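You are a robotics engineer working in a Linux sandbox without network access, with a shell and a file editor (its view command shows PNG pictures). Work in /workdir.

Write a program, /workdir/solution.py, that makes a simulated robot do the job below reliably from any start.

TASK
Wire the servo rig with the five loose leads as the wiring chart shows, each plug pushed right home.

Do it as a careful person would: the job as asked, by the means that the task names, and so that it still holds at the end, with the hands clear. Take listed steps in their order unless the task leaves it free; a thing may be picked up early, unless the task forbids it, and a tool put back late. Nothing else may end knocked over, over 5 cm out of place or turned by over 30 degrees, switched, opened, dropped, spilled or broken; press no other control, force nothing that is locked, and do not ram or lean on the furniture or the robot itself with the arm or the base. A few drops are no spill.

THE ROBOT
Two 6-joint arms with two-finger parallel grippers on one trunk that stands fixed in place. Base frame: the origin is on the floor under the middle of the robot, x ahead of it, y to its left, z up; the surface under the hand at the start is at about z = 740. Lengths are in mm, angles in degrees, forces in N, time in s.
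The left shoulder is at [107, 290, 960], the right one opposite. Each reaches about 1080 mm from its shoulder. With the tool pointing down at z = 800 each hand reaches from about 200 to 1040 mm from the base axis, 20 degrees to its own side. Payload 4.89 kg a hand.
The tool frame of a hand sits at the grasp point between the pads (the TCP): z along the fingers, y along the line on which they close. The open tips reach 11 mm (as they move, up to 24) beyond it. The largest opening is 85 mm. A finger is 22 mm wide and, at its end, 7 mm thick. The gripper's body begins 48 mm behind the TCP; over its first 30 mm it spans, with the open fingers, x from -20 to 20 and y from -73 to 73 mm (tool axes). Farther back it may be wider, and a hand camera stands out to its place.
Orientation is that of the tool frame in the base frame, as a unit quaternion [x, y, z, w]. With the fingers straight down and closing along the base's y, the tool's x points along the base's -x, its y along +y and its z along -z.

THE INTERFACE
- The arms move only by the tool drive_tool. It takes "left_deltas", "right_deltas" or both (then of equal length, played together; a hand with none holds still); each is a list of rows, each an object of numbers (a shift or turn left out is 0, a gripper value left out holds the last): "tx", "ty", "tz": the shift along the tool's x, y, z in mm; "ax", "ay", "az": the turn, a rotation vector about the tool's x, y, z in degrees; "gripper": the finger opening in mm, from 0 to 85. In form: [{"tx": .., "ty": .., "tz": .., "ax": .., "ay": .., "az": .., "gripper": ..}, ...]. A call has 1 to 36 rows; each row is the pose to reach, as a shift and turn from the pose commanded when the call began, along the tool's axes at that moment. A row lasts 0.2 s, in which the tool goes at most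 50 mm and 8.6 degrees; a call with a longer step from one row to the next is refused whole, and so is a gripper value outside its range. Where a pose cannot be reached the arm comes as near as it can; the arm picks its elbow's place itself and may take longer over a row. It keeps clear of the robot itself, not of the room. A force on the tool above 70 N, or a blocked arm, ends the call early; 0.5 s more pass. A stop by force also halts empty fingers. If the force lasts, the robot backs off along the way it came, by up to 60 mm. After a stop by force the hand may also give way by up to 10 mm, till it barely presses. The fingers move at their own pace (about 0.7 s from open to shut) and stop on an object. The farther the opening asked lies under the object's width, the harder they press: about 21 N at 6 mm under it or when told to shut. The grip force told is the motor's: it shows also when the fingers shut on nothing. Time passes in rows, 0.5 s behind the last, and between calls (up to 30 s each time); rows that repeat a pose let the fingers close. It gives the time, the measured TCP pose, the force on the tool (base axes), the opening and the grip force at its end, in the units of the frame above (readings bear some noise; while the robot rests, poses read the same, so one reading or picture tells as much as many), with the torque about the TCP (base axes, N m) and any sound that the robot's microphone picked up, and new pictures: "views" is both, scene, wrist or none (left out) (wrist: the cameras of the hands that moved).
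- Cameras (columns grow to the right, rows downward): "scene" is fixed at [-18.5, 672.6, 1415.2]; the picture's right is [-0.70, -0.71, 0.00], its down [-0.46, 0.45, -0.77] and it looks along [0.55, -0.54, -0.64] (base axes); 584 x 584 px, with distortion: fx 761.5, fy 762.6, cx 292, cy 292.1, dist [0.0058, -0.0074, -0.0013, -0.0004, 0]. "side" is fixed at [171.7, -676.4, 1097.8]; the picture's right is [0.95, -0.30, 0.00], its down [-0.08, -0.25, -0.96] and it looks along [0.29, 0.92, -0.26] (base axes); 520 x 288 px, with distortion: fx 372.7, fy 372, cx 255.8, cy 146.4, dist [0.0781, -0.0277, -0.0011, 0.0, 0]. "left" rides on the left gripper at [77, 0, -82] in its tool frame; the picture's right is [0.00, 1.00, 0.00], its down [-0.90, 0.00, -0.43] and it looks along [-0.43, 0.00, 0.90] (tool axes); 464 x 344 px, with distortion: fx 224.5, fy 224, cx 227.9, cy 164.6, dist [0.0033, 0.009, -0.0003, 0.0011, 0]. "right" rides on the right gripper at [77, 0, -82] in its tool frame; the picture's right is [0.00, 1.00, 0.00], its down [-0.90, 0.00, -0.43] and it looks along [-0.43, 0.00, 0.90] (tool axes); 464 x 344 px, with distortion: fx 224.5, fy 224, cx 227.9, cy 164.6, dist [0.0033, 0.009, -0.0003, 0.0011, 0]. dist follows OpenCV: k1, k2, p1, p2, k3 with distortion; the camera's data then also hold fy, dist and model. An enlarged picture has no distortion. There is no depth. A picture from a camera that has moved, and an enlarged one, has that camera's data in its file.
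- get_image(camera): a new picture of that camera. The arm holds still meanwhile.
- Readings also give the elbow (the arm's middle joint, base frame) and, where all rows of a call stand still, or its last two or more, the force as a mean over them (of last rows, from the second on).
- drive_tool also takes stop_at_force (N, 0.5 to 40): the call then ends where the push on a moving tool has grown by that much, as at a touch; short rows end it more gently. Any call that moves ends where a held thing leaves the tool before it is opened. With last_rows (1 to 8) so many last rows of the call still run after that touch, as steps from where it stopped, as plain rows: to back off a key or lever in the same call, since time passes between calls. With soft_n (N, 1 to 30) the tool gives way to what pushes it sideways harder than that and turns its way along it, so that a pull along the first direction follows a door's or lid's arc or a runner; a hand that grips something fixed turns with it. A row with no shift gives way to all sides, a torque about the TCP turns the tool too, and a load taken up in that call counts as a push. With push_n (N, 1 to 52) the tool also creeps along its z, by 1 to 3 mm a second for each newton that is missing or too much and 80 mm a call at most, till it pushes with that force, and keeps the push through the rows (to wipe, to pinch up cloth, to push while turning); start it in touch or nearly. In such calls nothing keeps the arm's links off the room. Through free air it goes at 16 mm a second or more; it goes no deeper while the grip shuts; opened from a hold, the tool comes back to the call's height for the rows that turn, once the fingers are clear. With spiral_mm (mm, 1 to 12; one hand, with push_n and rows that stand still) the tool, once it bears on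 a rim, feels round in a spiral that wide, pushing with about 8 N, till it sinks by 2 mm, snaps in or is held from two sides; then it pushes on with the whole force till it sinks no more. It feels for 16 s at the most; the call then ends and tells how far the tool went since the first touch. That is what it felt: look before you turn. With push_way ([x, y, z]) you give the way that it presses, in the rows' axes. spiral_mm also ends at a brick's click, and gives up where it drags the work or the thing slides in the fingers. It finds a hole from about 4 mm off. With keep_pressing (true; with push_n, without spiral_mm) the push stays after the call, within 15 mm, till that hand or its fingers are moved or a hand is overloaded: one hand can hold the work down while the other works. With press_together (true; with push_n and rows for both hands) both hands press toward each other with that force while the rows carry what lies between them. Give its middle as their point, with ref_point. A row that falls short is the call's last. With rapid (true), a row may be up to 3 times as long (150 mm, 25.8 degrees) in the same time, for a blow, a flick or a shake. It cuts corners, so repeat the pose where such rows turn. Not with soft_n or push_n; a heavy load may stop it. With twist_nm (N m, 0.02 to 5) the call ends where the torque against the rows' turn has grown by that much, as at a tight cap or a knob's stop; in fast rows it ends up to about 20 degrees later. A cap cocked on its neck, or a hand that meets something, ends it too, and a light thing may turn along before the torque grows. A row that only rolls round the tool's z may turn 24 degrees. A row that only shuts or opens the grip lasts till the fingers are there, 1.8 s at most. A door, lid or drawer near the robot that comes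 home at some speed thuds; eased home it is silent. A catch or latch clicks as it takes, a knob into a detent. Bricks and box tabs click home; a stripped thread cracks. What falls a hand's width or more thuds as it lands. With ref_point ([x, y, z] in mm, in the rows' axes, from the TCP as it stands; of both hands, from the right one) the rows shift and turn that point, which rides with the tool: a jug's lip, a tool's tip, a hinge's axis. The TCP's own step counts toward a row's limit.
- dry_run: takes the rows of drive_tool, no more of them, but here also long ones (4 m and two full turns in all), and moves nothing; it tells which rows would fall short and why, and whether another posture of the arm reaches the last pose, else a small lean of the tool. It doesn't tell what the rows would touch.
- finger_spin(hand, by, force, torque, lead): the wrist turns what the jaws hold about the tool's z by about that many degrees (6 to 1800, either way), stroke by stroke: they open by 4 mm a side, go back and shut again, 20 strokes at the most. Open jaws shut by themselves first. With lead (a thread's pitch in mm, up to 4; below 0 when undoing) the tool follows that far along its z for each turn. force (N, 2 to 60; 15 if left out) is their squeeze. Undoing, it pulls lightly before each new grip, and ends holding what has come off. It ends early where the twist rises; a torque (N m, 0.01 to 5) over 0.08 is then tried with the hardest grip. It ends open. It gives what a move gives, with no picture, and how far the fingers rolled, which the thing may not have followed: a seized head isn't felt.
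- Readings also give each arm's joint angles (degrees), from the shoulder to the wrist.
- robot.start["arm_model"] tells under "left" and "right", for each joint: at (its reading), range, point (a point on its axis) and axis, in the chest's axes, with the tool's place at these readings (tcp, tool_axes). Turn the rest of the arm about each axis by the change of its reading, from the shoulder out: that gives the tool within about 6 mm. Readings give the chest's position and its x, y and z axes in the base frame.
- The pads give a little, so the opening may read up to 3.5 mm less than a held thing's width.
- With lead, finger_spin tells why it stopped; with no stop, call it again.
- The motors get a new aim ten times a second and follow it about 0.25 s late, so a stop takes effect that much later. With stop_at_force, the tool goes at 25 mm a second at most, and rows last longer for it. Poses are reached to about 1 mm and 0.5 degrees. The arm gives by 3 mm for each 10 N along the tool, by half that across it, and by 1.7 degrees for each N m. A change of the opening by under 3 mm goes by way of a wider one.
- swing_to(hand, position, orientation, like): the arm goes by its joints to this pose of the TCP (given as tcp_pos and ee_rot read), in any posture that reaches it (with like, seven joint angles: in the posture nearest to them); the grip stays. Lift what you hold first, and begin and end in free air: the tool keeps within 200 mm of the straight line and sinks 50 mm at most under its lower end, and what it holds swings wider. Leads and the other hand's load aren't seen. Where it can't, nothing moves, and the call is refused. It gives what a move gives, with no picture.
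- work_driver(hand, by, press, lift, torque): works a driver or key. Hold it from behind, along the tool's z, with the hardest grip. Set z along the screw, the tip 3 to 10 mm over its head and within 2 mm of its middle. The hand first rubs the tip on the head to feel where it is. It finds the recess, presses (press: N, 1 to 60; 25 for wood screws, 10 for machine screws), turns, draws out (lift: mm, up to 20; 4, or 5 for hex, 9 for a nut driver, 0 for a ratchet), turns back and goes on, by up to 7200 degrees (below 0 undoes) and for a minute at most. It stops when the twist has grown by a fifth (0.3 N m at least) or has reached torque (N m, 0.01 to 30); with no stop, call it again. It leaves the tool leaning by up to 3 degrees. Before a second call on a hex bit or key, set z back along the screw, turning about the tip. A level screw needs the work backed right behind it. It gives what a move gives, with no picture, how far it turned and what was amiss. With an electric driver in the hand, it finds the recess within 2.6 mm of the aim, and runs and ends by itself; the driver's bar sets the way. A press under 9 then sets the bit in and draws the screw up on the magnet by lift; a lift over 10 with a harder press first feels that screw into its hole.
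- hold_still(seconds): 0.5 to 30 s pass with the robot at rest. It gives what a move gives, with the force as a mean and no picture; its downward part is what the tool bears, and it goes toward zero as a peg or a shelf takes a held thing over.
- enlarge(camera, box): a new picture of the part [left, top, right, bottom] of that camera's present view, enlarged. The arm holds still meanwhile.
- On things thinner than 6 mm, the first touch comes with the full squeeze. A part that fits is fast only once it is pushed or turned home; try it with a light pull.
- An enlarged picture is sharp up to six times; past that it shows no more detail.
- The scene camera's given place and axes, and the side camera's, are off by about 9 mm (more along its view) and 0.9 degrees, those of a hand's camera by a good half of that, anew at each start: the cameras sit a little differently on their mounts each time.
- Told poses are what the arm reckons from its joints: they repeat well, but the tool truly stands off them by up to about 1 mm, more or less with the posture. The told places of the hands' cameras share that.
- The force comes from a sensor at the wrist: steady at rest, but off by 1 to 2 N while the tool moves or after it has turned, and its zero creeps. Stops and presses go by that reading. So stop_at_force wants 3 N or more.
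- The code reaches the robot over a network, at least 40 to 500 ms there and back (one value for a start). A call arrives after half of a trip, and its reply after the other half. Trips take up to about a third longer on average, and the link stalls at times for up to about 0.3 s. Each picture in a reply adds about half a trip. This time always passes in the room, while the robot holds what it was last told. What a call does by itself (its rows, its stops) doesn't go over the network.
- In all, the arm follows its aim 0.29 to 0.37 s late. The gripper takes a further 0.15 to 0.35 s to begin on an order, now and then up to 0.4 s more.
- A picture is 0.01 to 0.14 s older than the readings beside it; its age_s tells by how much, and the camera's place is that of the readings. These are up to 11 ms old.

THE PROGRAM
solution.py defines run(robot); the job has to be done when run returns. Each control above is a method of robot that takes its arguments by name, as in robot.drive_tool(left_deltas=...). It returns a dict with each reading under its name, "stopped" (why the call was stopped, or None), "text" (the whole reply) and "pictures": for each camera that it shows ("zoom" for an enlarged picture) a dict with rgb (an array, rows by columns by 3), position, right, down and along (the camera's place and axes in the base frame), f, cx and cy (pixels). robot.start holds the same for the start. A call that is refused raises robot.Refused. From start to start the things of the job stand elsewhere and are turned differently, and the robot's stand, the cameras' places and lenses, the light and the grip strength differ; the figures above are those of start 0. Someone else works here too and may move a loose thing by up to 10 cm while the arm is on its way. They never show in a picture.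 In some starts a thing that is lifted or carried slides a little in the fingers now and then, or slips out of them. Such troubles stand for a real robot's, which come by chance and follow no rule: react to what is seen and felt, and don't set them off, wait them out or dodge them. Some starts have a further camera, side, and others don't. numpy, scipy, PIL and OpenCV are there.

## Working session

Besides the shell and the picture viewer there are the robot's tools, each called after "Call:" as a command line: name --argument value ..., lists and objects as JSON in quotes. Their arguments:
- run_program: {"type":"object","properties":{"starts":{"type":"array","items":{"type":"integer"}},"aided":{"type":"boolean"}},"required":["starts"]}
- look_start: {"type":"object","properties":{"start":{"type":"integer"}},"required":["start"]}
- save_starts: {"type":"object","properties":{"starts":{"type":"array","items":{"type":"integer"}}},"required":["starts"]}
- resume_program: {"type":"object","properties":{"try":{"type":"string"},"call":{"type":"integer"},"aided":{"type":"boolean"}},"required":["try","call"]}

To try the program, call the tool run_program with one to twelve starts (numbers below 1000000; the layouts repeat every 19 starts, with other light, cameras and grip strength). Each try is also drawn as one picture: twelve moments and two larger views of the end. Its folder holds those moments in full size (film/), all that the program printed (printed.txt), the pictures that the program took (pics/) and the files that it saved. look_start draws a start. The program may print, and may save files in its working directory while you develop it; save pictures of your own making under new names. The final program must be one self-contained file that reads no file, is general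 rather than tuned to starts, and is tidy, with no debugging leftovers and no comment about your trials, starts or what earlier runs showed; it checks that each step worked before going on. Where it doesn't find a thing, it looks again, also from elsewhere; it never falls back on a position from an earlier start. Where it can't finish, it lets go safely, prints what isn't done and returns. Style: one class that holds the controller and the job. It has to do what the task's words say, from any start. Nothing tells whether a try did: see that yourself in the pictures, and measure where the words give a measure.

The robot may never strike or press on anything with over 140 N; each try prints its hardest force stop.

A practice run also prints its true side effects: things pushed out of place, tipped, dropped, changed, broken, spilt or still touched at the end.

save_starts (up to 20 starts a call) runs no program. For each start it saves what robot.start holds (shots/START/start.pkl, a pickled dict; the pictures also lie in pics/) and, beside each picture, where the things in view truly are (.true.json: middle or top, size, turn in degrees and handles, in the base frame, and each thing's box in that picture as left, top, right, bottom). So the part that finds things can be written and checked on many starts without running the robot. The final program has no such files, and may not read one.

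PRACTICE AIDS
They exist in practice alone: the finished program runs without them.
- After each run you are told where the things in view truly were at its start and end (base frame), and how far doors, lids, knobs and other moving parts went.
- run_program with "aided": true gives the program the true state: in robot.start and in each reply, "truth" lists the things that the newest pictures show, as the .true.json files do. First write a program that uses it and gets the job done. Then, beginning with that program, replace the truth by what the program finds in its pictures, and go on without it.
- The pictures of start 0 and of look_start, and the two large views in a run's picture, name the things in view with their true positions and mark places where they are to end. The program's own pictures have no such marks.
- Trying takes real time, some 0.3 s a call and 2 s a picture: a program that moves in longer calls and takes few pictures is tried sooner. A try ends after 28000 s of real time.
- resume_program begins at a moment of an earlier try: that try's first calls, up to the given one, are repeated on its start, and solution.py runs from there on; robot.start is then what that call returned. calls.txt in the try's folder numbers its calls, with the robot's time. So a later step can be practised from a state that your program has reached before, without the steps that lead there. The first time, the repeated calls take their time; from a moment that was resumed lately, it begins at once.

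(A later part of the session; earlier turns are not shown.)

```bash
cd /workdir && ls && wc -l src/*.py && cat mk.sh && cat src/00_head.py src/10_geo.py
```

```text
ba0.py
cache.py
core.py
corr0l.pkl
corr0r.pkl
dbgload.py
debug.py
fitm.py
geo.py
hv.py
lay.py
lib0.py
mk.sh
mont.py
pics
resume.py
runs
shots
solution.py
src
start0
sv.py
t1.py
t2.py
t3.py
t4.py
t5.py
t6.py
t7.py
tr.py
v
   73 src/00_head.py
  216 src/10_geo.py
  232 src/20_leads.py
  291 src/30_plan.py
  139 src/50_ctl.py
  269 src/60_job.py
 1220 total
#!/bin/bash
cd /workdir; cat src/*.py > core.py; cat core.py debug.py > solution.py; python3 -c "import core"
"""Wire the servo rig as its chart shows, with the two hand cameras as the only eyes.

Each hand first calibrates its camera on the rig's sockets. It then repeats one cycle: survey
the table, choose a plug, grip it, push it into its socket, and check the result.

Lengths are in mm and angles in degrees. The rig's frame has its origin on the table under the
middle of the socket faces, with x into the sockets, y to the left and z up. A plug's frame has
its origin in the middle of the body, with x towards the metal tip.
"""
import collections
import functools
import itertools
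from types import SimpleNamespace

import cv2
import numpy as np
from scipy import ndimage
from scipy.optimize import least_squares
from scipy.spatial.transform import Rotation

# The rig: each socket's place along it and how its mouth looks.
SOCKETS = {
    "STOP": (335, "wide hole"),
    "BATTERY POWER": (235, "ringed hole"),
    "CONTROLLER STOP": (130, "wide hole"),
    "CONTROLLER POWER": (85, "narrow hole"),
    "CONTROLLER BUS": (40, "slot"),
    "SHOULDER IN": (-66, "ringed slot"),
    "SHOULDER OUT": (-104, "ringed slot"),
    "ELBOW IN": (-186, "ringed slot"),
    "ELBOW OUT": (-224, "ringed slot"),
    "WRIST IN": (-306, "ringed slot"),
    "WRIST OUT": (-344, "ringed slot"),
}
SOCKET_HEIGHT = 30.0
LANDMARKS = [("red", (39, 335, 77)), ("orange", (64, -93, 66)),
             ("orange", (65, -205, 66)), ("orange", (64, -317, 66))]

# The wiring chart: the lead's colour, its left socket and its right socket.
CHART = [
    ("yellow", "STOP", "CONTROLLER STOP"),
    ("red", "BATTERY POWER", "CONTROLLER POWER"),
    ("blue", "CONTROLLER BUS", "SHOULDER IN"),
    ("blue", "SHOULDER OUT", "ELBOW IN"),
    ("blue", "ELBOW OUT", "WRIST IN"),
]

# The leads.
BODY = np.array([26.0, 16.0, 14.0])
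BOOT_END = -23.0
TIP_LENGTH = {"yellow": 12.0, "red": 12.0, "blue": 10.0}
CABLE_LENGTH = {"yellow": 360.0, "red": 300.0, "blue": 300.0}
CABLE_RADIUS = 1.8

# The robot.
TABLE_Z = 740.0
UP = np.array([0.0, 0.0, 1.0])
SIDES = {"left": 1, "right": -1}
HANDS = {"yellow": "left", "red": "left", "blue": "right"}
CAMERA_PLACE = np.array([77.0, 0.0, -82.0])
CAMERA_AXIS = np.array([-0.43, 0.0, 0.903])
FINGER_REACH = 24.0
CARRY_HEIGHT = 80.0
HOVER_BOX = (150, 85, 306, 205)
GRIP_BOX = (178, 160, 278, 270)
PULL_HEIGHT = 17.0
WRIST_RANGE = 135.0
# The hand as boxes: back, front, reach past the pad's face, and height over the fingertips.
HAND_OUTLINE = [(-11, 11, 7, 0), (-7.5, 7.5, 14, 6), (-15, 15, 33, 38), (-20, 20, 55, 60),
                (-105, -50, 25, 80)]

# The planner's cost of a plug that cannot be gripped where it lies.
BLOCKED = 10.0


# ---------------------------------------------------------------- geometry

def turn(axis, degrees):
    return Rotation.from_euler(axis, degrees, degrees=True).as_matrix()


def wrap(degrees):
    return (degrees + 180.0) % 360.0 - 180.0


def direction(degrees):
    angle = np.radians(degrees)
    return np.stack([np.cos(angle), np.sin(angle)], -1)


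def bearing(vectors):
    return np.degrees(np.arctan2(vectors[..., 1], vectors[..., 0]))


def changed(thing, **changes):
    return SimpleNamespace(**{**vars(thing), **changes})


def tool_axes(yaw=0.0, tilt=0.0, spin=0.0):
    """Fingers down, leaning forward by tilt, with the camera looking towards yaw."""
    return turn("z", yaw) @ turn("y", 180.0 - tilt) @ turn("z", spin)


def rig_frame(pose):
    """Origin and axes of the rig from its x, y, z and yaw."""
    return np.array(pose[:3]), turn("z", pose[3])


def socket_place(name):
    return np.array([0.0, SOCKETS[name][0], SOCKET_HEIGHT])


def make_view(picture):
    """A picture with its camera's data, in the base frame."""
    u, _, vt = np.linalg.svd(np.array([picture[k] for k in ("right", "down", "along")], float).T)
    return SimpleNamespace(
        rgb=np.asarray(picture["rgb"], np.float32), place=np.array(picture["position"], float),
        axes=u @ vt, focal=np.array([picture["f"], picture.get("fy", picture["f"])]),
        centre=np.array([picture["cx"], picture["cy"]]), dist=picture.get("dist"))


def reframe(view, origin, axes, mount=np.zeros(6)):
    """The view in another frame, with the camera moved by its mounting error."""
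    place = view.place + view.axes @ mount[:3]
    camera_axes = view.axes @ Rotation.from_rotvec(mount[3:], degrees=True).as_matrix()
    return changed(view, place=(place - origin) @ axes, axes=axes.T @ camera_axes)


def project(view, points):
    local = (np.asarray(points, float) - view.place) @ view.axes
    depth = np.maximum(local[..., 2], 1e-3)
    x, y = local[..., 0] / depth, local[..., 1] / depth
    if view.dist is not None:
        k1, k2, p1, p2, k3 = view.dist[:5]
        r = np.minimum(x * x + y * y, 4.0)
        gain = 1 + r * (k1 + r * (k2 + r * k3))
        x, y = (x * gain + 2 * p1 * x * y + p2 * (r + 2 * x * x),
                y * gain + 2 * p2 * x * y + p1 * (r + 2 * y * y))
    return np.stack([x, y], -1) * view.focal + view.centre


def in_picture(view, pixels, margin=0.0):
    size = np.array(view.rgb.shape[1::-1]) - 1
    return np.all((pixels >= margin) & (pixels <= size - margin), -1)


def sample(image, pixels):
    pixels = np.clip(pixels, -1e4, 1e4).astype(np.float32)
    return cv2.remap(image, pixels[..., 0], pixels[..., 1], cv2.INTER_LINEAR)


def plane_points(xs, ys, z):
    """A level grid, indexed by x and then y."""
    x, y = np.meshgrid(xs, ys, indexing="ij")
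    return np.stack([x, y, np.full(x.shape, float(z))], -1)


def seen_at_height(eye, point, z):
    """Where the line of sight through a point meets the level z."""
    return (eye + (point - eye) * (z - eye[2]) / (point[2] - eye[2]))[:2]


# ---------------------------------------------------------------- colours

def balance(rgb):
    """Scale the channels so that the table, the largest pale thing in view, comes out grey."""
    pixels = rgb[::3, ::3].reshape(-1, 3)
    top, low = pixels.max(1), pixels.min(1)
    pale = pixels[(low > 0.6 * top) & (top > 0.55 * np.percentile(top, 85))]
    if len(pale) < 100:
        return rgb
    grey = np.median(pale, 0)
    return rgb * (grey.mean() / grey).astype(np.float32)


def colour_strength(rgb, colour):
    """How strongly each pixel has the colour: 0 on the table, about 0.5 on a thing of it."""
    r, g, b = np.moveaxis(rgb, -1, 0)
    excess = {"blue": np.minimum(b - r, 2.5 * (b - g)),
              "red": r - g - 2 * np.maximum(g - b, 0),
              "yellow": np.minimum(r, g) - b - np.maximum(r - 1.15 * g, 0),
              "orange": np.minimum(1.5 * (r - 1.2 * g), 3 * (g - b))}[colour]
    return excess / (rgb.max(-1) + 25.0)


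# ---------------------------------------------------------------- finding the rig

def landmark_blobs(view, colour, height):
    """Middles of the blobs of a colour that have the size of the button or of a servo's horn."""
    xs, ys = np.arange(250.0, 950.0, 2), np.arange(-750.0, 750.0, 2)
    strength = colour_strength(balance(view.rgb), colour)
    mask = sample(strength, project(view, plane_points(xs, ys, TABLE_Z + height))) > 0.25
    mask = ndimage.binary_opening(ndimage.binary_closing(mask, np.ones((3, 3))), np.ones((3, 3)))
    _, _, stats, middles = cv2.connectedComponentsWithStats(mask.astype(np.uint8))
    return [np.array([xs[0] + 2 * row, ys[0] + 2 * column])
            for (column, row), area in zip(middles[1:], stats[1:, 4] * 4) if 250 < area < 1600]


def locate_rig(views):
    """The rig's rough pose from the stop button and the three horns, or None."""
    model = np.array([complex(*place[:2]) for _, place in LANDMARKS])
    kinds = {(colour, place[2]) for colour, place in LANDMARKS}
    blobs = {colour: np.array([complex(*middle) for view in views
                               for middle in landmark_blobs(view, colour, height)])
             for colour, height in kinds}
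    found = [blobs[colour] for colour, _ in LANDMARKS]
    if not all(len(candidates) for candidates in found):
        return None
    best, best_miss = None, 14.0
    for button, horn in itertools.product(found[0], found[-1]):
        heading = np.exp(1j * np.angle((horn - button) / (model[-1] - model[0])))
        expected = (button + horn) / 2 + heading * (model - (model[0] + model[-1]) / 2)
        nearest = np.array([c[np.argmin(abs(c - e))] for c, e in zip(found, expected)])
        miss = abs(nearest - expected).max()
        if miss < best_miss:
            origin = (nearest - heading * model).mean()
            best = np.array([origin.real, origin.imag, TABLE_Z, np.degrees(np.angle(heading))])
            best_miss = miss
    return best


FACE_STEP = 0.25


def mouth_template(kind):
    """The look of a socket's mouth from the front."""
    z, y = np.mgrid[-28:29, -38:39] * FACE_STEP
    if "slot" in kind:
        outside = np.maximum(abs(y) - 5.8, abs(z) - 3.55)
    else:
        outside = np.hypot(y, z) - (4.6 if kind == "wide hole" else 3.35)
    hole = np.clip(0.5 - outside / FACE_STEP, 0, 1)
    ring = np.clip(1.7 - abs(outside - 0.3) / FACE_STEP, 0, 1)
    look = {"ringed slot": ring - 0.08 * hole, "ringed hole": ring - 0.7 * hole}.get(kind, -hole)
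    return cv2.GaussianBlur(look.astype(np.float32), (0, 0), 1.4)


def mouth_scores(view, name, reach):
    """How well the socket's mouth fits at each shift along the face (rows: up, columns: left)."""
    template = mouth_template(SOCKETS[name][1])
    rows, columns = np.array(template.shape) // 2 + int(reach / FACE_STEP)
    z, y = np.mgrid[-rows:rows + 1, -columns:columns + 1] * FACE_STEP
    pixels = project(view, socket_place(name) + np.stack([0 * y, y, z], -1))
    face = sample(view.rgb.mean(-1), pixels)
    return cv2.matchTemplate(face, template, cv2.TM_CCOEFF_NORMED)


def find_mouths(view, reach):
    """Pixels of the sockets' mouths, sought as one pattern within reach of where they should be."""
    names = [n for n in SOCKETS if in_picture(view, project(view, socket_place(n)), 18)]
    if not names:
        return {}
    scores = {name: mouth_scores(view, name, reach) for name in names}
    slack = 2 * int(min(reach, 3.5) / FACE_STEP) + 1
    pattern = sum(np.maximum(ndimage.maximum_filter(s, slack), 0) ** 2 for s in scores.values())
    near = ndimage.maximum_filter(pattern == pattern.max(), slack)
    mouths = {}
    for name, score in scores.items():
        row, column = np.unravel_index(np.argmax(score * near), score.shape)
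        if score[row, column] > 0.5 and 0 < min(row, column) and max(row, column) < len(score) - 1:
            patch = score[row - 1:row + 2, column - 1:column + 2]
            peak = np.array([column + peak_shift(patch[1]), row + peak_shift(patch[:, 1])])
            shift = (peak - len(score) // 2) * FACE_STEP
            mouths[name] = project(view, socket_place(name) + np.r_[0, shift])
    return mouths


def peak_shift(three):
    bend = three[0] - 2 * three[1] + three[2]
    return float(np.clip(0.5 * (three[0] - three[2]) / min(bend, -1e-6), -1, 1))


def adjust(sightings, state, rough_pose):
    """Fit the rig's pose (4 values) and the camera's mounting error (6) to sighted mouths."""
    prior = np.r_[rough_pose, np.zeros(6)]
    spread = np.array([12, 12, 1.5, 1.5, 4, 4, 4, 0.6, 0.6, 0.6])

    def misses(values):
        parts = [np.zeros(0)]
        for view, mouths in sightings:
            if mouths:
                seen = reframe(view, *rig_frame(values[:4]), values[4:])
                pixels = project(seen, [socket_place(name) for name in mouths])
                parts.append((pixels - list(mouths.values())).ravel())
        return np.concatenate(parts)

    fit = least_squares(lambda v: np.r_[misses(v) / 0.4, 0.6 * (v - prior) / spread], state,
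                        loss="soft_l1", x_scale=spread)
    return fit.x, abs(misses(fit.x))
```

```bash
cd /workdir && cat src/20_leads.py src/30_plan.py
```

```text
# ---------------------------------------------------------------- finding plugs

def top_view(views, xs, ys, z):
    """Views from one place joined into a picture of the level z (rows: x, columns: y)."""
    points, step, eye = plane_points(xs, ys, z), xs[1] - xs[0], views[0].place
    rgb = np.zeros(points.shape, np.float32)
    for view in views:
        pixels = project(view, points)
        inside = in_picture(view, pixels)
        rgb[inside] = sample(balance(view.rgb), pixels)[inside]
    return SimpleNamespace(
        rgb=rgb, place=eye, axes=np.array([[0.0, 1, 0], [1, 0, 0], [0, 0, -1]]), dist=None,
        focal=np.full(2, (eye[2] - z) / step), centre=(eye[1::-1] - [ys[0], xs[0]]) / step,
        xs=xs, ys=ys, z=z)


def colour_mask(rgb, colour):
    """0 off the colour and 1 on it, with soft edges."""
    return np.clip((colour_strength(rgb, colour) - 0.1) / 0.2, 0, 1)


def map_value(image, top, points):
    """A top view's image at points (x, y) of its level."""
    step = top.xs[1] - top.xs[0]
    cells = (np.asarray(points) - [top.xs[0], top.ys[0]]) / step
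    return ndimage.map_coordinates(image, np.moveaxis(cells, -1, 0), order=1)


def outline_distance(view, pixels, place, axes):
    """Signed distance (mm) of pixels from the outline of a plug's body and boot."""
    rounding = 1.5
    corners = np.array(list(itertools.product((-1, 1), repeat=3))) * (BODY / 2 - rounding)
    spine = np.array([[-13.0, 0, 0], [BOOT_END + 0.5, 0, 0], [BOOT_END - 20, 0, 0]])
    points = place + np.vstack([corners, spine]) @ axes.T
    image = project(view, points)
    scale = view.focal.mean() / ((points - view.place) @ view.axes[:, 2])

    def from_segment(a, b):
        share = np.clip((pixels - a) @ (b - a) / max((b - a) @ (b - a), 1e-9), 0, 1)
        return np.linalg.norm(pixels - a - share[:, None] * (b - a), axis=1), share

    hull = image[cv2.convexHull(image[:8].astype(np.float32), returnPoints=False).ravel()]
    edges = list(zip(hull, np.roll(hull, -1, 0)))
    inside = np.all([(pixels - a) @ [a[1] - b[1], b[0] - a[0]] >= 0 for a, b in edges], 0)
    body = np.min([from_segment(a, b)[0] for a, b in edges], 0) * np.where(inside, -1, 1)
    boot, share = from_segment(image[8], image[9])
    cable, _ = from_segment(image[9], image[10])
    return np.min([body / scale[:8].mean() - rounding, cable / scale[9] - CABLE_RADIUS,
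                   boot / scale[8:10].mean() - (4.0 - 1.5 * share) + 0.7 * (share >= 1)], 0)


def plug_axes(heading, pitch=0.0):
    return turn("z", heading) @ turn("y", pitch)


def fit_plug(view, mask, guess, spread):
    """Fit a plug's outline to a colour mask.

    The pose is x, y, z, heading and pitch; spread says how far each may be off (0: it is known).
    Gives the pose and the share of the outline's inside that has the colour.
    """
    guess, spread = np.array(guess, float), np.array(spread, float)
    free, pose = spread > 0, guess.copy()
    pixel = ((guess[:3] - view.place) @ view.axes[:, 2]) / view.focal.mean()

    def distance(pixels, values):
        pose[free] = values
        return outline_distance(view, pixels, pose[:3], plug_axes(*pose[3:]))

    def around(blur):
        stride, radius = max(1, int(blur / pixel)), int(42 / pixel)
        middle = project(view, pose[:3]).astype(int)
        grid = np.mgrid[-radius:radius:stride, -radius:radius:stride].reshape(2, -1).T + middle
        cut = project(view, pose[:3] + plug_axes(*pose[3:]) @ [BOOT_END - 5, 0, 0])
        grid = grid[in_picture(view, grid) & ((grid - cut) @ (middle - cut) > 0)]
        return grid, distance(grid, pose[free]), mask[grid[:, 1], grid[:, 0]]

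    for blur in (1.5, max(0.3, 0.7 * pixel)):
        grid, outside, seen = around(blur)
        band = abs(outside) < 5 * blur
        if band.sum() < 30:
            return guess, 0.0
        grid, seen = grid[band], seen[band]
        weight = 40 / np.sqrt(len(seen))

        def misses(values):
            drawn = 0.5 - 0.5 * np.tanh(distance(grid, values) / blur)
            return np.r_[weight * (drawn - seen), 0.3 * (values - guess[free]) / spread[free]]

        pose[free] = least_squares(misses, pose[free], x_scale=spread[free], method="lm",
                                   xtol=1e-5, ftol=1e-4, max_nfev=80).x
    _, outside, seen = around(1.0)
    return pose, float(seen[outside < -0.5].mean()) if (outside < -0.5).any() else 0.0


def plug_template(heading):
    """Weights that respond to a plug's body and boot, and not to cables."""
    x, y = np.mgrid[-30:31, -30:31]
    cos, sin = direction(heading)
    along, across = x * cos + y * sin, abs(y * cos - x * sin)
    body = (abs(along) <= 12) & (across <= 7)
    boot = (along < -15) & (along > -29) & (across <= 2)
    shoulders = (along < -19) & (along > -27) & (across > 6) & (across < 11)
    front = (along > 17) & (along < 24) & (across < 8)
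    sides = (abs(along) <= 12) & (across > 11) & (across < 16)
    parts = ((body, 0.8), (boot, 0.2), (shoulders, -0.1), (front, -0.2), (sides, -0.25))
    return sum(part * weight / part.sum() for part, weight in parts).astype(np.float32)


def find_plugs(top, mask, count, known):
    """Poses of up to count more plugs that lie on the table, in a top view of 1 mm a pixel."""
    if count == 0:
        return []
    mask, (rows, columns) = mask.copy(), np.nonzero(mask)
    for plug in known:
        outside = outline_distance(top, np.c_[columns, rows], plug.pose[:3], plug_axes(0))
        mask[rows[outside < 3], columns[outside < 3]] = 0
    headings = np.arange(-180, 180, 10)
    responses = np.array([cv2.filter2D(mask, -1, plug_template(h)) for h in headings])
    best, x, y = responses.max(0), *np.meshgrid(top.xs, top.ys, indexing="ij")
    plugs = []
    while len(plugs) < count and best.max() > 0.4:
        row, column = np.unravel_index(best.argmax(), best.shape)
        guess = [top.xs[row], top.ys[column], BODY[2] / 2,
                 headings[responses[:, row, column].argmax()], 0]
        pose, cover = fit_plug(top, mask, guess, (3, 3, 0, 10, 0))
        best[np.hypot(x - guess[0], y - guess[1]) < 14] = 0
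        if cover > 0.55 and all(np.linalg.norm(pose[:2] - p[:2]) > 13 for p in plugs):
            plugs.append(pose)
    return plugs


def shortfall(view, mask, home):
    """How far a plug's rear is from that of a plug at home; infinite if there is none."""
    row = int(project(view, home[:3] - [5, 0, 0])[1])
    pose, cover = fit_plug(changed(view, rgb=view.rgb[:row]), mask, home, (3, 3, 0, 0, 0))
    return max(home[0] - pose[0], 0.6 * abs(pose[1] - home[1])) if cover > 0.5 else np.inf


# ---------------------------------------------------------------- tracing cables

TRACE_STEP = 4.0


def boot_end(top, pose):
    """Where a plug's cable begins in a top view."""
    return seen_at_height(top.place, pose[:3] + plug_axes(*pose[3:]) @ [BOOT_END, 0, 0], top.z)


def follow_cable(top, toll, start, ends, length):
    """The likeliest course of a cable of about this length from one plug to each of some others.

    A beam search that pays toll for every step off the cable's colour, and also for bending.
    Gives (cost, points, total turn) by the end's index.
    """
    bends = np.arange(-25.0, 26.0, 5.0)
    places, headings = boot_end(top, start)[None], np.array([start[3] + 180.0])
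    costs, trail, courses = np.zeros(1), [], {}
    goals = [boot_end(top, end) for end in ends]
    for count in range(1, int(1.15 * length / TRACE_STEP)):
        parents = np.repeat(np.arange(len(costs)), len(bends))
        bend = np.tile(bends, len(costs))
        headings = headings[parents] + bend
        steps = TRACE_STEP * direction(headings)
        places = places[parents] + steps
        costs = costs[parents] + (bend / 16) ** 2 + 2 + sum(
            map_value(toll - 1, top, places - share * steps) for share in (0, 0.5))
        order = np.argsort(costs)[:12000]
        cells = np.round(np.c_[places / 1.5, headings / 10][order]) @ [1e6, 1e3, 1]
        keep = order[np.sort(np.unique(cells, return_index=True)[1])[:1200]]
        places, headings, costs = places[keep], headings[keep], costs[keep]
        trail.append((places, parents[keep]))
        excess = (count * TRACE_STEP - length) / 7.0
        if count * TRACE_STEP < 0.8 * length:
            continue
        for index, (goal, end) in enumerate(zip(goals, ends)):
            gap, kink = np.linalg.norm(places - goal, axis=1), wrap(end[3] - headings)
            total = costs + (gap / 2.5) ** 2 + (kink / 20) ** 2 + excess ** 2
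            state = int(total.argmin())
            if total[state] < courses.get(index, [np.inf])[0]:
                cost, whole_turn = total[state], headings[state] + kink[state] - start[3] - 180
                points = []
                for earlier, links in reversed(trail):
                    points.append(earlier[state])
                    state = links[state]
                courses[index] = (cost, np.array([boot_end(top, start)] + points[::-1]), whole_turn)
    return courses


def pairings(items):
    """All ways to split the items into pairs."""
    if not items:
        yield []
    for partner in items[1:]:
        for rest in pairings([item for item in items[1:] if item != partner]):
            yield [(items[0], partner)] + rest


def trace_leads(top, masks, colour, plugs, earlier):
    """Join the plugs of one colour in pairs by their cables; gives the leads and how sure it is.

    Pairs that lie as one of the earlier leads lay are favoured.
    """
    ridge = cv2.GaussianBlur(np.maximum(colour_strength(top.rgb, colour), 0), (0, 0), 1.0)
    level = np.maximum(ndimage.maximum_filter(ridge, 7), 0.15)
    hidden = np.max([mask for other, mask in masks.items() if other != colour], 0)
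    toll = np.clip(1 - ridge / level, 0, 1) * (1 - 0.6 * hidden)
    courses = {}
    for a in range(len(plugs) - 1):
        found = follow_cable(top, toll, plugs[a].pose, [p.pose for p in plugs[a + 1:]],
                             CABLE_LENGTH[colour])
        courses.update({(a, a + 1 + k): course for k, course in found.items()})

    def novelty(pair):
        moves = [sum(np.linalg.norm(plugs[k].pose[:2] - end.pose[:2]) for k, end in zip(pair, ends))
                 for lead in earlier for ends in (lead.ends, lead.ends[::-1])]
        return min(moves + [120]) / 10

    def cost(pairs):
        shared = sum((np.linalg.norm(courses[p][1][:, None] - courses[q][1], axis=2).min(1) < 2.6)
                     .sum() for p, q in itertools.combinations(pairs, 2))
        return sum(courses[pair][0] + novelty(pair) for pair in pairs) + 1.5 * shared

    ranked = sorted((cost(pairs), pairs) for pairs in pairings(list(range(len(plugs)))))
    leads = []
    for a, b in ranked[0][1]:
        cost, points, whole_turn = courses[a, b]
        leads.append(SimpleNamespace(colour=colour, ends=[plugs[a], plugs[b]], course=points,
                                     turn=whole_turn, cost=cost))
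    return leads, ranked[1][0] - ranked[0][0] if len(ranked) > 1 else np.inf


# ---------------------------------------------------------------- room for the hand

def home_pose(socket):
    return np.array([-BODY[0] / 2, SOCKETS[socket][0], SOCKET_HEIGHT, 0.0, 0.0])


def home_boot(socket):
    return home_pose(socket)[:2] + [BOOT_END, 0]


def distances(points, others):
    """Level distances from each of some points to each of some others."""
    return np.linalg.norm(points[:, None, :2] - others[None, :, :2], axis=2)


def cable_heights(ends, count):
    """How high two plugs hold up the points of the cable between them."""
    reach = np.arange(count) * TRACE_STEP
    height = np.full(count, CABLE_RADIUS)
    for end, distance in zip(ends, (reach, reach[::-1])):
        rise = end.pose[2] - CABLE_RADIUS
        share = np.minimum(distance / (45.0 * rise ** 0.25), 1)
        height += rise * (1 - share) ** 3 * (1 + 3 * share)
    return height


def cable_points(top, lead):
    """A traced cable's points in space."""
    height = cable_heights(lead.ends, len(lead.course))
    share = (top.place[2] - height) / (top.place[2] - top.z)
    return np.c_[top.place[:2] + (lead.course - top.place[:2]) * share[:, None], height]


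def from_end(lead, end):
    """The same lead, told from this end on."""
    return lead if end == 0 else changed(lead, ends=lead.ends[::-1], points=lead.points[::-1])


def plug_tops(plug):
    """Points (x, y, top) that cover a plug from its boot to its tip."""
    tip = BODY[0] / 2 + TIP_LENGTH[plug.colour]
    body = [(x, y, 7.0) for x in np.linspace(-11.2, 11.2, 7) for y in (-6.2, -2, 2, 6.2)]
    ends = [(x, y, 4.0) for x in (-21, -16, 16, tip - 3) for y in (-2.2, 2.2)]
    return plug.pose[:3] + np.array(body + ends) @ plug_axes(plug.pose[3]).T


def lead_tops(lead):
    return np.vstack([lead.points + [0, 0, CABLE_RADIUS]] + [plug_tops(end) for end in lead.ends])


def rig_tops():
    face = [(1.8, y, 58.0) for y in np.arange(-380.0, 380.0, 4)]
    board = [(-0.2, y, 8.0) for y in np.arange(-400.0, 400.0, 4)]
    button = np.c_[LANDMARKS[0][1][:2] + 18 * direction(np.arange(0, 360, 20.0)), np.full(18, 84)]
    return np.vstack([face, board, button])


def draped_tops(other, lead):
    """The tops of another lead, with its cable raised wherever it may lie across this one."""
    below, tops, count = lead_tops(lead), lead_tops(other), len(other.points)
    below = below[below[:, 2] < 16]
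    humps = np.where(distances(other.points, below) < 2.9, below[:, 2], 0).max(1) + 2 * CABLE_RADIUS
    apart = abs(np.arange(count)[:, None] - np.arange(count)) * TRACE_STEP
    tops[:count, 2] = np.maximum(tops[:count, 2], (humps - 0.2 * apart).max(1))
    return tops


def own_tops(lead):
    """What the hand may meet at a lead's first plug, apart from other leads."""
    return np.vstack([rig_tops(), lead.points[6:] + [0, 0, CABLE_RADIUS], plug_tops(lead.ends[1])])


def clearance(tops, grip):
    """How far the open hand stays from the points that reach up to its parts."""
    local = (tops[:, :2] - grip.place[:2]) @ turn("z", grip.heading)[:2, :2]
    least = 100.0
    for back, front, side, bottom in HAND_OUTLINE:
        tall = local[tops[:, 2] > grip.place[2] + bottom - 0.5]
        beyond = np.c_[np.maximum(back - tall[:, 0], tall[:, 0] - front),
                       abs(tall[:, 1]) - side - grip.opening / 2]
        gaps = np.linalg.norm(np.maximum(beyond, 0), axis=1) + np.minimum(beyond.max(1), 0)
        least = min(least, gaps.min(initial=np.inf) - CABLE_RADIUS)
    return least


def trouble(room, doubt):
    """From 0 with ample room to BLOCKED with none, where places are known to within doubt."""
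    return BLOCKED * np.exp(-max(room + 1, 0) / doubt)


def body_grip(pose, back=3.0, lift=2.0, opening=24.0):
    """A grip this far behind a plug's middle, with the fingertips this far over its underside."""
    place = np.r_[pose[:2] - back * direction(pose[3]), pose[2] - BODY[2] / 2 + lift]
    return SimpleNamespace(place=place, heading=pose[3], back=back, lift=lift, opening=opening)


def best_grip(tops, pose, doubt=2.0):
    """The grip on a plug's body that is firmest and has most room, with its cost."""
    best = SimpleNamespace(cost=np.inf)
    tops = tops[np.linalg.norm(tops[:, :2] - pose[:2], axis=1) < 130]
    for back, lift, opening in itertools.product((3, 5.5, 8), (2.0, 5.2), (28, 22)):
        cost = 0.2 * (back - 3) + 0.3 * (lift - 2) + 0.1 * (28 - opening)
        if cost < best.cost:
            grip = body_grip(pose, back, lift, opening)
            grip.room = clearance(tops, grip)
            grip.cost = cost + trouble(grip.room, doubt)
            best = min(best, grip, key=lambda choice: choice.cost)
    return best


def snags(lead, other):
    """For each point of a lead, the trouble if it passes there under another that is plugged in.

    The other would then be hooked, and the lead has to be long enough for the way round it.
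    """
    crossing = distances(lead.points, other.points).min(1) < 2.9
    crossing[0] |= distances(plug_tops(lead.ends[0]), other.points).min() < 2.9
    crossing[int(0.6 * len(crossing)):] = False
    way = distances(lead.points, np.array([home_boot(end.goal) for end in lead.ends])).sum(1)
    tight = np.clip(1 + (way - CABLE_LENGTH[lead.colour]) / 60, 0, 1)
    held = sum(end.socket is not None for end in other.ends)
    return crossing * (0.5 + BLOCKED * tight * (0.15, 0.5, 1.0)[held])


# ---------------------------------------------------------------- the order of the work

def assign_sockets(leads):
    """Give every plug its socket, so that the leads move least and need not cross themselves."""
    def way(plug, socket):
        if plug.socket is not None:
            return 0.0 if plug.socket == socket else 1e4
        return np.linalg.norm(plug.pose[:2] - home_pose(socket)[:2]) ** 2 / 100

    def best_way(lead, left, right):
        natural = (left, right) if lead.turn > 0 else (right, left)
        return min((extra + sum(map(way, lead.ends, sockets)), sockets)
                   for extra, sockets in ((0, natural), (1500, natural[::-1])))

    for colour in TIP_LENGTH:
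        group = [lead for lead in leads if lead.colour == colour]
        rows = [row[1:] for row in CHART if row[0] == colour]
        choices = [[best_way(lead, *row) for lead, row in zip(group, order)]
                   for order in itertools.permutations(rows)]
        for lead, (_, sockets) in zip(group, min(choices, key=lambda c: sum(w for w, _ in c))):
            for end, socket in zip(lead.ends, sockets):
                end.goal = socket


def resample(points, count):
    where = np.linspace(0, len(points) - 1, count)
    return np.stack([np.interp(where, np.arange(len(points)), axis) for axis in points.T], -1)


def plugged_in(lead):
    """How a lead will lie with its first plug in: the cable a spring, the other plug dragging."""
    plug, partner = lead.ends
    pieces = 15
    lengths = np.r_[np.full(pieces, CABLE_LENGTH[lead.colour] / pieces), -BOOT_END]
    now = bearing(np.diff(resample(lead.points, pieces + 1), axis=0))
    now = np.unwrap(np.r_[wrap(plug.pose[3]) + 180, now, partner.pose[3]], period=360)
    slide, swivel = (0.5, 1.0) if partner.socket else (20.0, 45.0)

    def course(headings):
        steps = np.vstack([[0, 0], lengths[:, None] * direction(headings)])
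        return home_boot(plug.goal) + np.cumsum(steps, 0)

    def strain(headings):
        return np.r_[(np.diff(headings, prepend=180) - np.diff(now)) / 10,
                     (course(headings)[-1] - partner.pose[:2]) / slide,
                     (headings[-1] - now[-1]) / swivel]

    headings = least_squares(strain, now[1:], method="lm", ftol=1e-4).x
    nodes = course(headings)
    ends = [changed(plug, pose=home_pose(plug.goal), socket=plug.goal),
            changed(partner, pose=np.r_[nodes[-1], partner.pose[2], wrap(headings[-1]), 0])]
    points = resample(nodes[:-1], len(lead.points))
    return changed(lead, ends=ends, points=np.c_[points, cable_heights(ends, len(points))])


def rank_steps(leads):
    """The loose plugs as (cost, lead's index, end), by the best order of work that begins there.

    A lead's stage is the set of its ends that will have been plugged in from now on.
    """
    @functools.cache
    def shape(index, stage):
        if not stage:
            return leads[index]
        end = max(stage)
        return from_end(plugged_in(from_end(shape(index, stage - {end}), end)), end)

    @functools.cache
    def alone(index, stage, end):
        lead = from_end(shape(index, stage), end)
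        plug, partner = lead.ends
        dragged = shape(index, stage | {end}).ends[1 - end].pose[:2] - partner.pose[:2]
        return (best_grip(own_tops(lead), plug.pose, 8.0 if stage else 2.0).cost
                + np.linalg.norm(dragged) / 40 + trouble(WRIST_RANGE - abs(wrap(plug.pose[3])), 15))

    @functools.cache
    def beside(index, stage, end, other_index, other_stage):
        lead, other = from_end(shape(index, stage), end), shape(other_index, other_stage)
        doubt = 2.0 + 7.0 * bool(stage) + 5.0 * bool(other_stage)
        return (best_grip(draped_tops(other, lead), lead.ends[0].pose, doubt).cost
                + snags(lead, other).max())

    def steps(stages):
        for index, stage in enumerate(stages):
            for end in (0, 1):
                if end not in stage and leads[index].ends[end].socket is None:
                    after = stages[:index] + (stage | {end},) + stages[index + 1:]
                    begun = sum(sum(plug.socket is None for plug in shape(*pair).ends) == 1
                                for pair in enumerate(after))
                    cost = alone(index, stage, end) + 0.3 * begun + sum(
                        beside(index, stage, end, *pair)
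                        for pair in enumerate(stages) if pair[0] != index)
                    yield cost + 0.95 * least(after), index, end

    @functools.cache
    def least(stages):
        return min((cost for cost, _, _ in steps(stages)), default=0.0)

    return list(steps((frozenset(),) * len(leads)))


# ---------------------------------------------------------------- freeing a plug

def spot_cost(lead, others, pose):
    """How bad a place this is to lay down a lead's first plug."""
    plug, partner = lead.ends
    span = np.linalg.norm(pose[:2] - partner.pose[:2]) / CABLE_LENGTH[lead.colour]
    tops = np.vstack([rig_tops(), plug_tops(partner)] + [lead_tops(other) for other in others])
    margin = min(pose[0] + 260, 430 - abs(pose[1]))
    return (trouble(clearance(tops, body_grip(pose, opening=28)), 12) + 3 * trouble(margin, 15)
            + trouble(WRIST_RANGE - abs(wrap(pose[3])), 25) + 25 * max(0, 0.3 - span)
            + 40 * max(0, span - 0.75) + np.linalg.norm(pose[:2] - home_boot(plug.goal)) / 150)


def free_spot(lead, others):
    """A pose on the table with room round it for a lead's first plug."""
    plug, partner = lead.ends
    side = np.sign(SOCKETS[plug.goal][0] - SOCKETS[partner.goal][0])
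    poses = [np.array([x, y, BODY[2] / 2, side * min(45, 0.3 * abs(y - partner.pose[1])), 0])
             for x in range(-70, -230, -25) for y in SOCKETS[plug.goal][0] + np.arange(-120, 121, 15)
             if side * (y - partner.pose[1]) > 0]
    if plug.socket is None or not poses:
        poses.append(np.r_[min(plug.pose[0], -40), plug.pose[1], BODY[2] / 2, plug.pose[3:]])
    return min(poses, key=lambda pose: spot_cost(lead, others, pose))


def cable_grip(lead, others):
    """A grip on a lead's cable, near its first plug but behind what snags it, or None."""
    points, best = lead.points, None
    fixed = np.vstack([rig_tops()] + [plug_tops(end) for end in lead.ends]
                      + [draped_tops(other, lead) for other in others])
    snag = np.max([snags(lead, other) for other in others], 0)
    for k in range(4, int(0.6 * len(points))):
        far = abs(np.arange(len(points)) - k) > 7
        heading = bearing(points[k - 3] - points[k + 3])
        grip = SimpleNamespace(place=np.r_[points[k, :2], 0.0], opening=16.0, index=k,
                               heading=heading if abs(heading) < 110 else wrap(heading + 180))
        room = clearance(np.vstack([fixed, points[far] + [0, 0, CABLE_RADIUS]]), grip)
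        grip.cost = k * TRACE_STEP / 30 + trouble(room, 3) + snag[k:].max()
        if room > 0 and (best is None or grip.cost < best.cost):
            best = grip
    return best


def plan_pull(lead, others, grip):
    """Where to draw a gripped cable so that its plug trails out to a free spot: place and turn."""
    plug = lead.ends[0]
    start, tail = grip.place[:2], np.linalg.norm(plug.pose[:2] - grip.place[:2])
    along = bearing(lead.points[grip.index - 3] - lead.points[grip.index + 3])
    tops = np.vstack([rig_tops()] + [lead_tops(other) for other in others])
    options = []
    for length, swerve in itertools.product(range(40, 161, 15), range(-75, 76, 15)):
        place = start - length * direction(along + swerve)
        heading = bearing(plug.pose[:2] - place)
        pose = np.r_[place + tail * direction(heading), BODY[2] / 2, heading, 0]
        rotation = wrap(heading - along)
        way = [changed(grip, place=np.r_[start + share * (place - start), PULL_HEIGHT], opening=4,
                       heading=grip.heading + share * rotation) for share in (0.25, 0.5, 0.75, 1)]
        crossed = distances(np.linspace(place, pose[:2], 30), tops).min() < 3
        cost = (spot_cost(lead, others, pose) + length / 80 + abs(swerve) / 60 + 4 * crossed
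                + trouble(min(clearance(tops, passing) for passing in way), 3)
                + 3 * trouble(place[0] + 300, 15)
                + BLOCKED * (abs(grip.heading + rotation) > WRIST_RANGE))
        options.append((cost, place, rotation))
    return min(options, key=lambda option: option[0])[1:]
```

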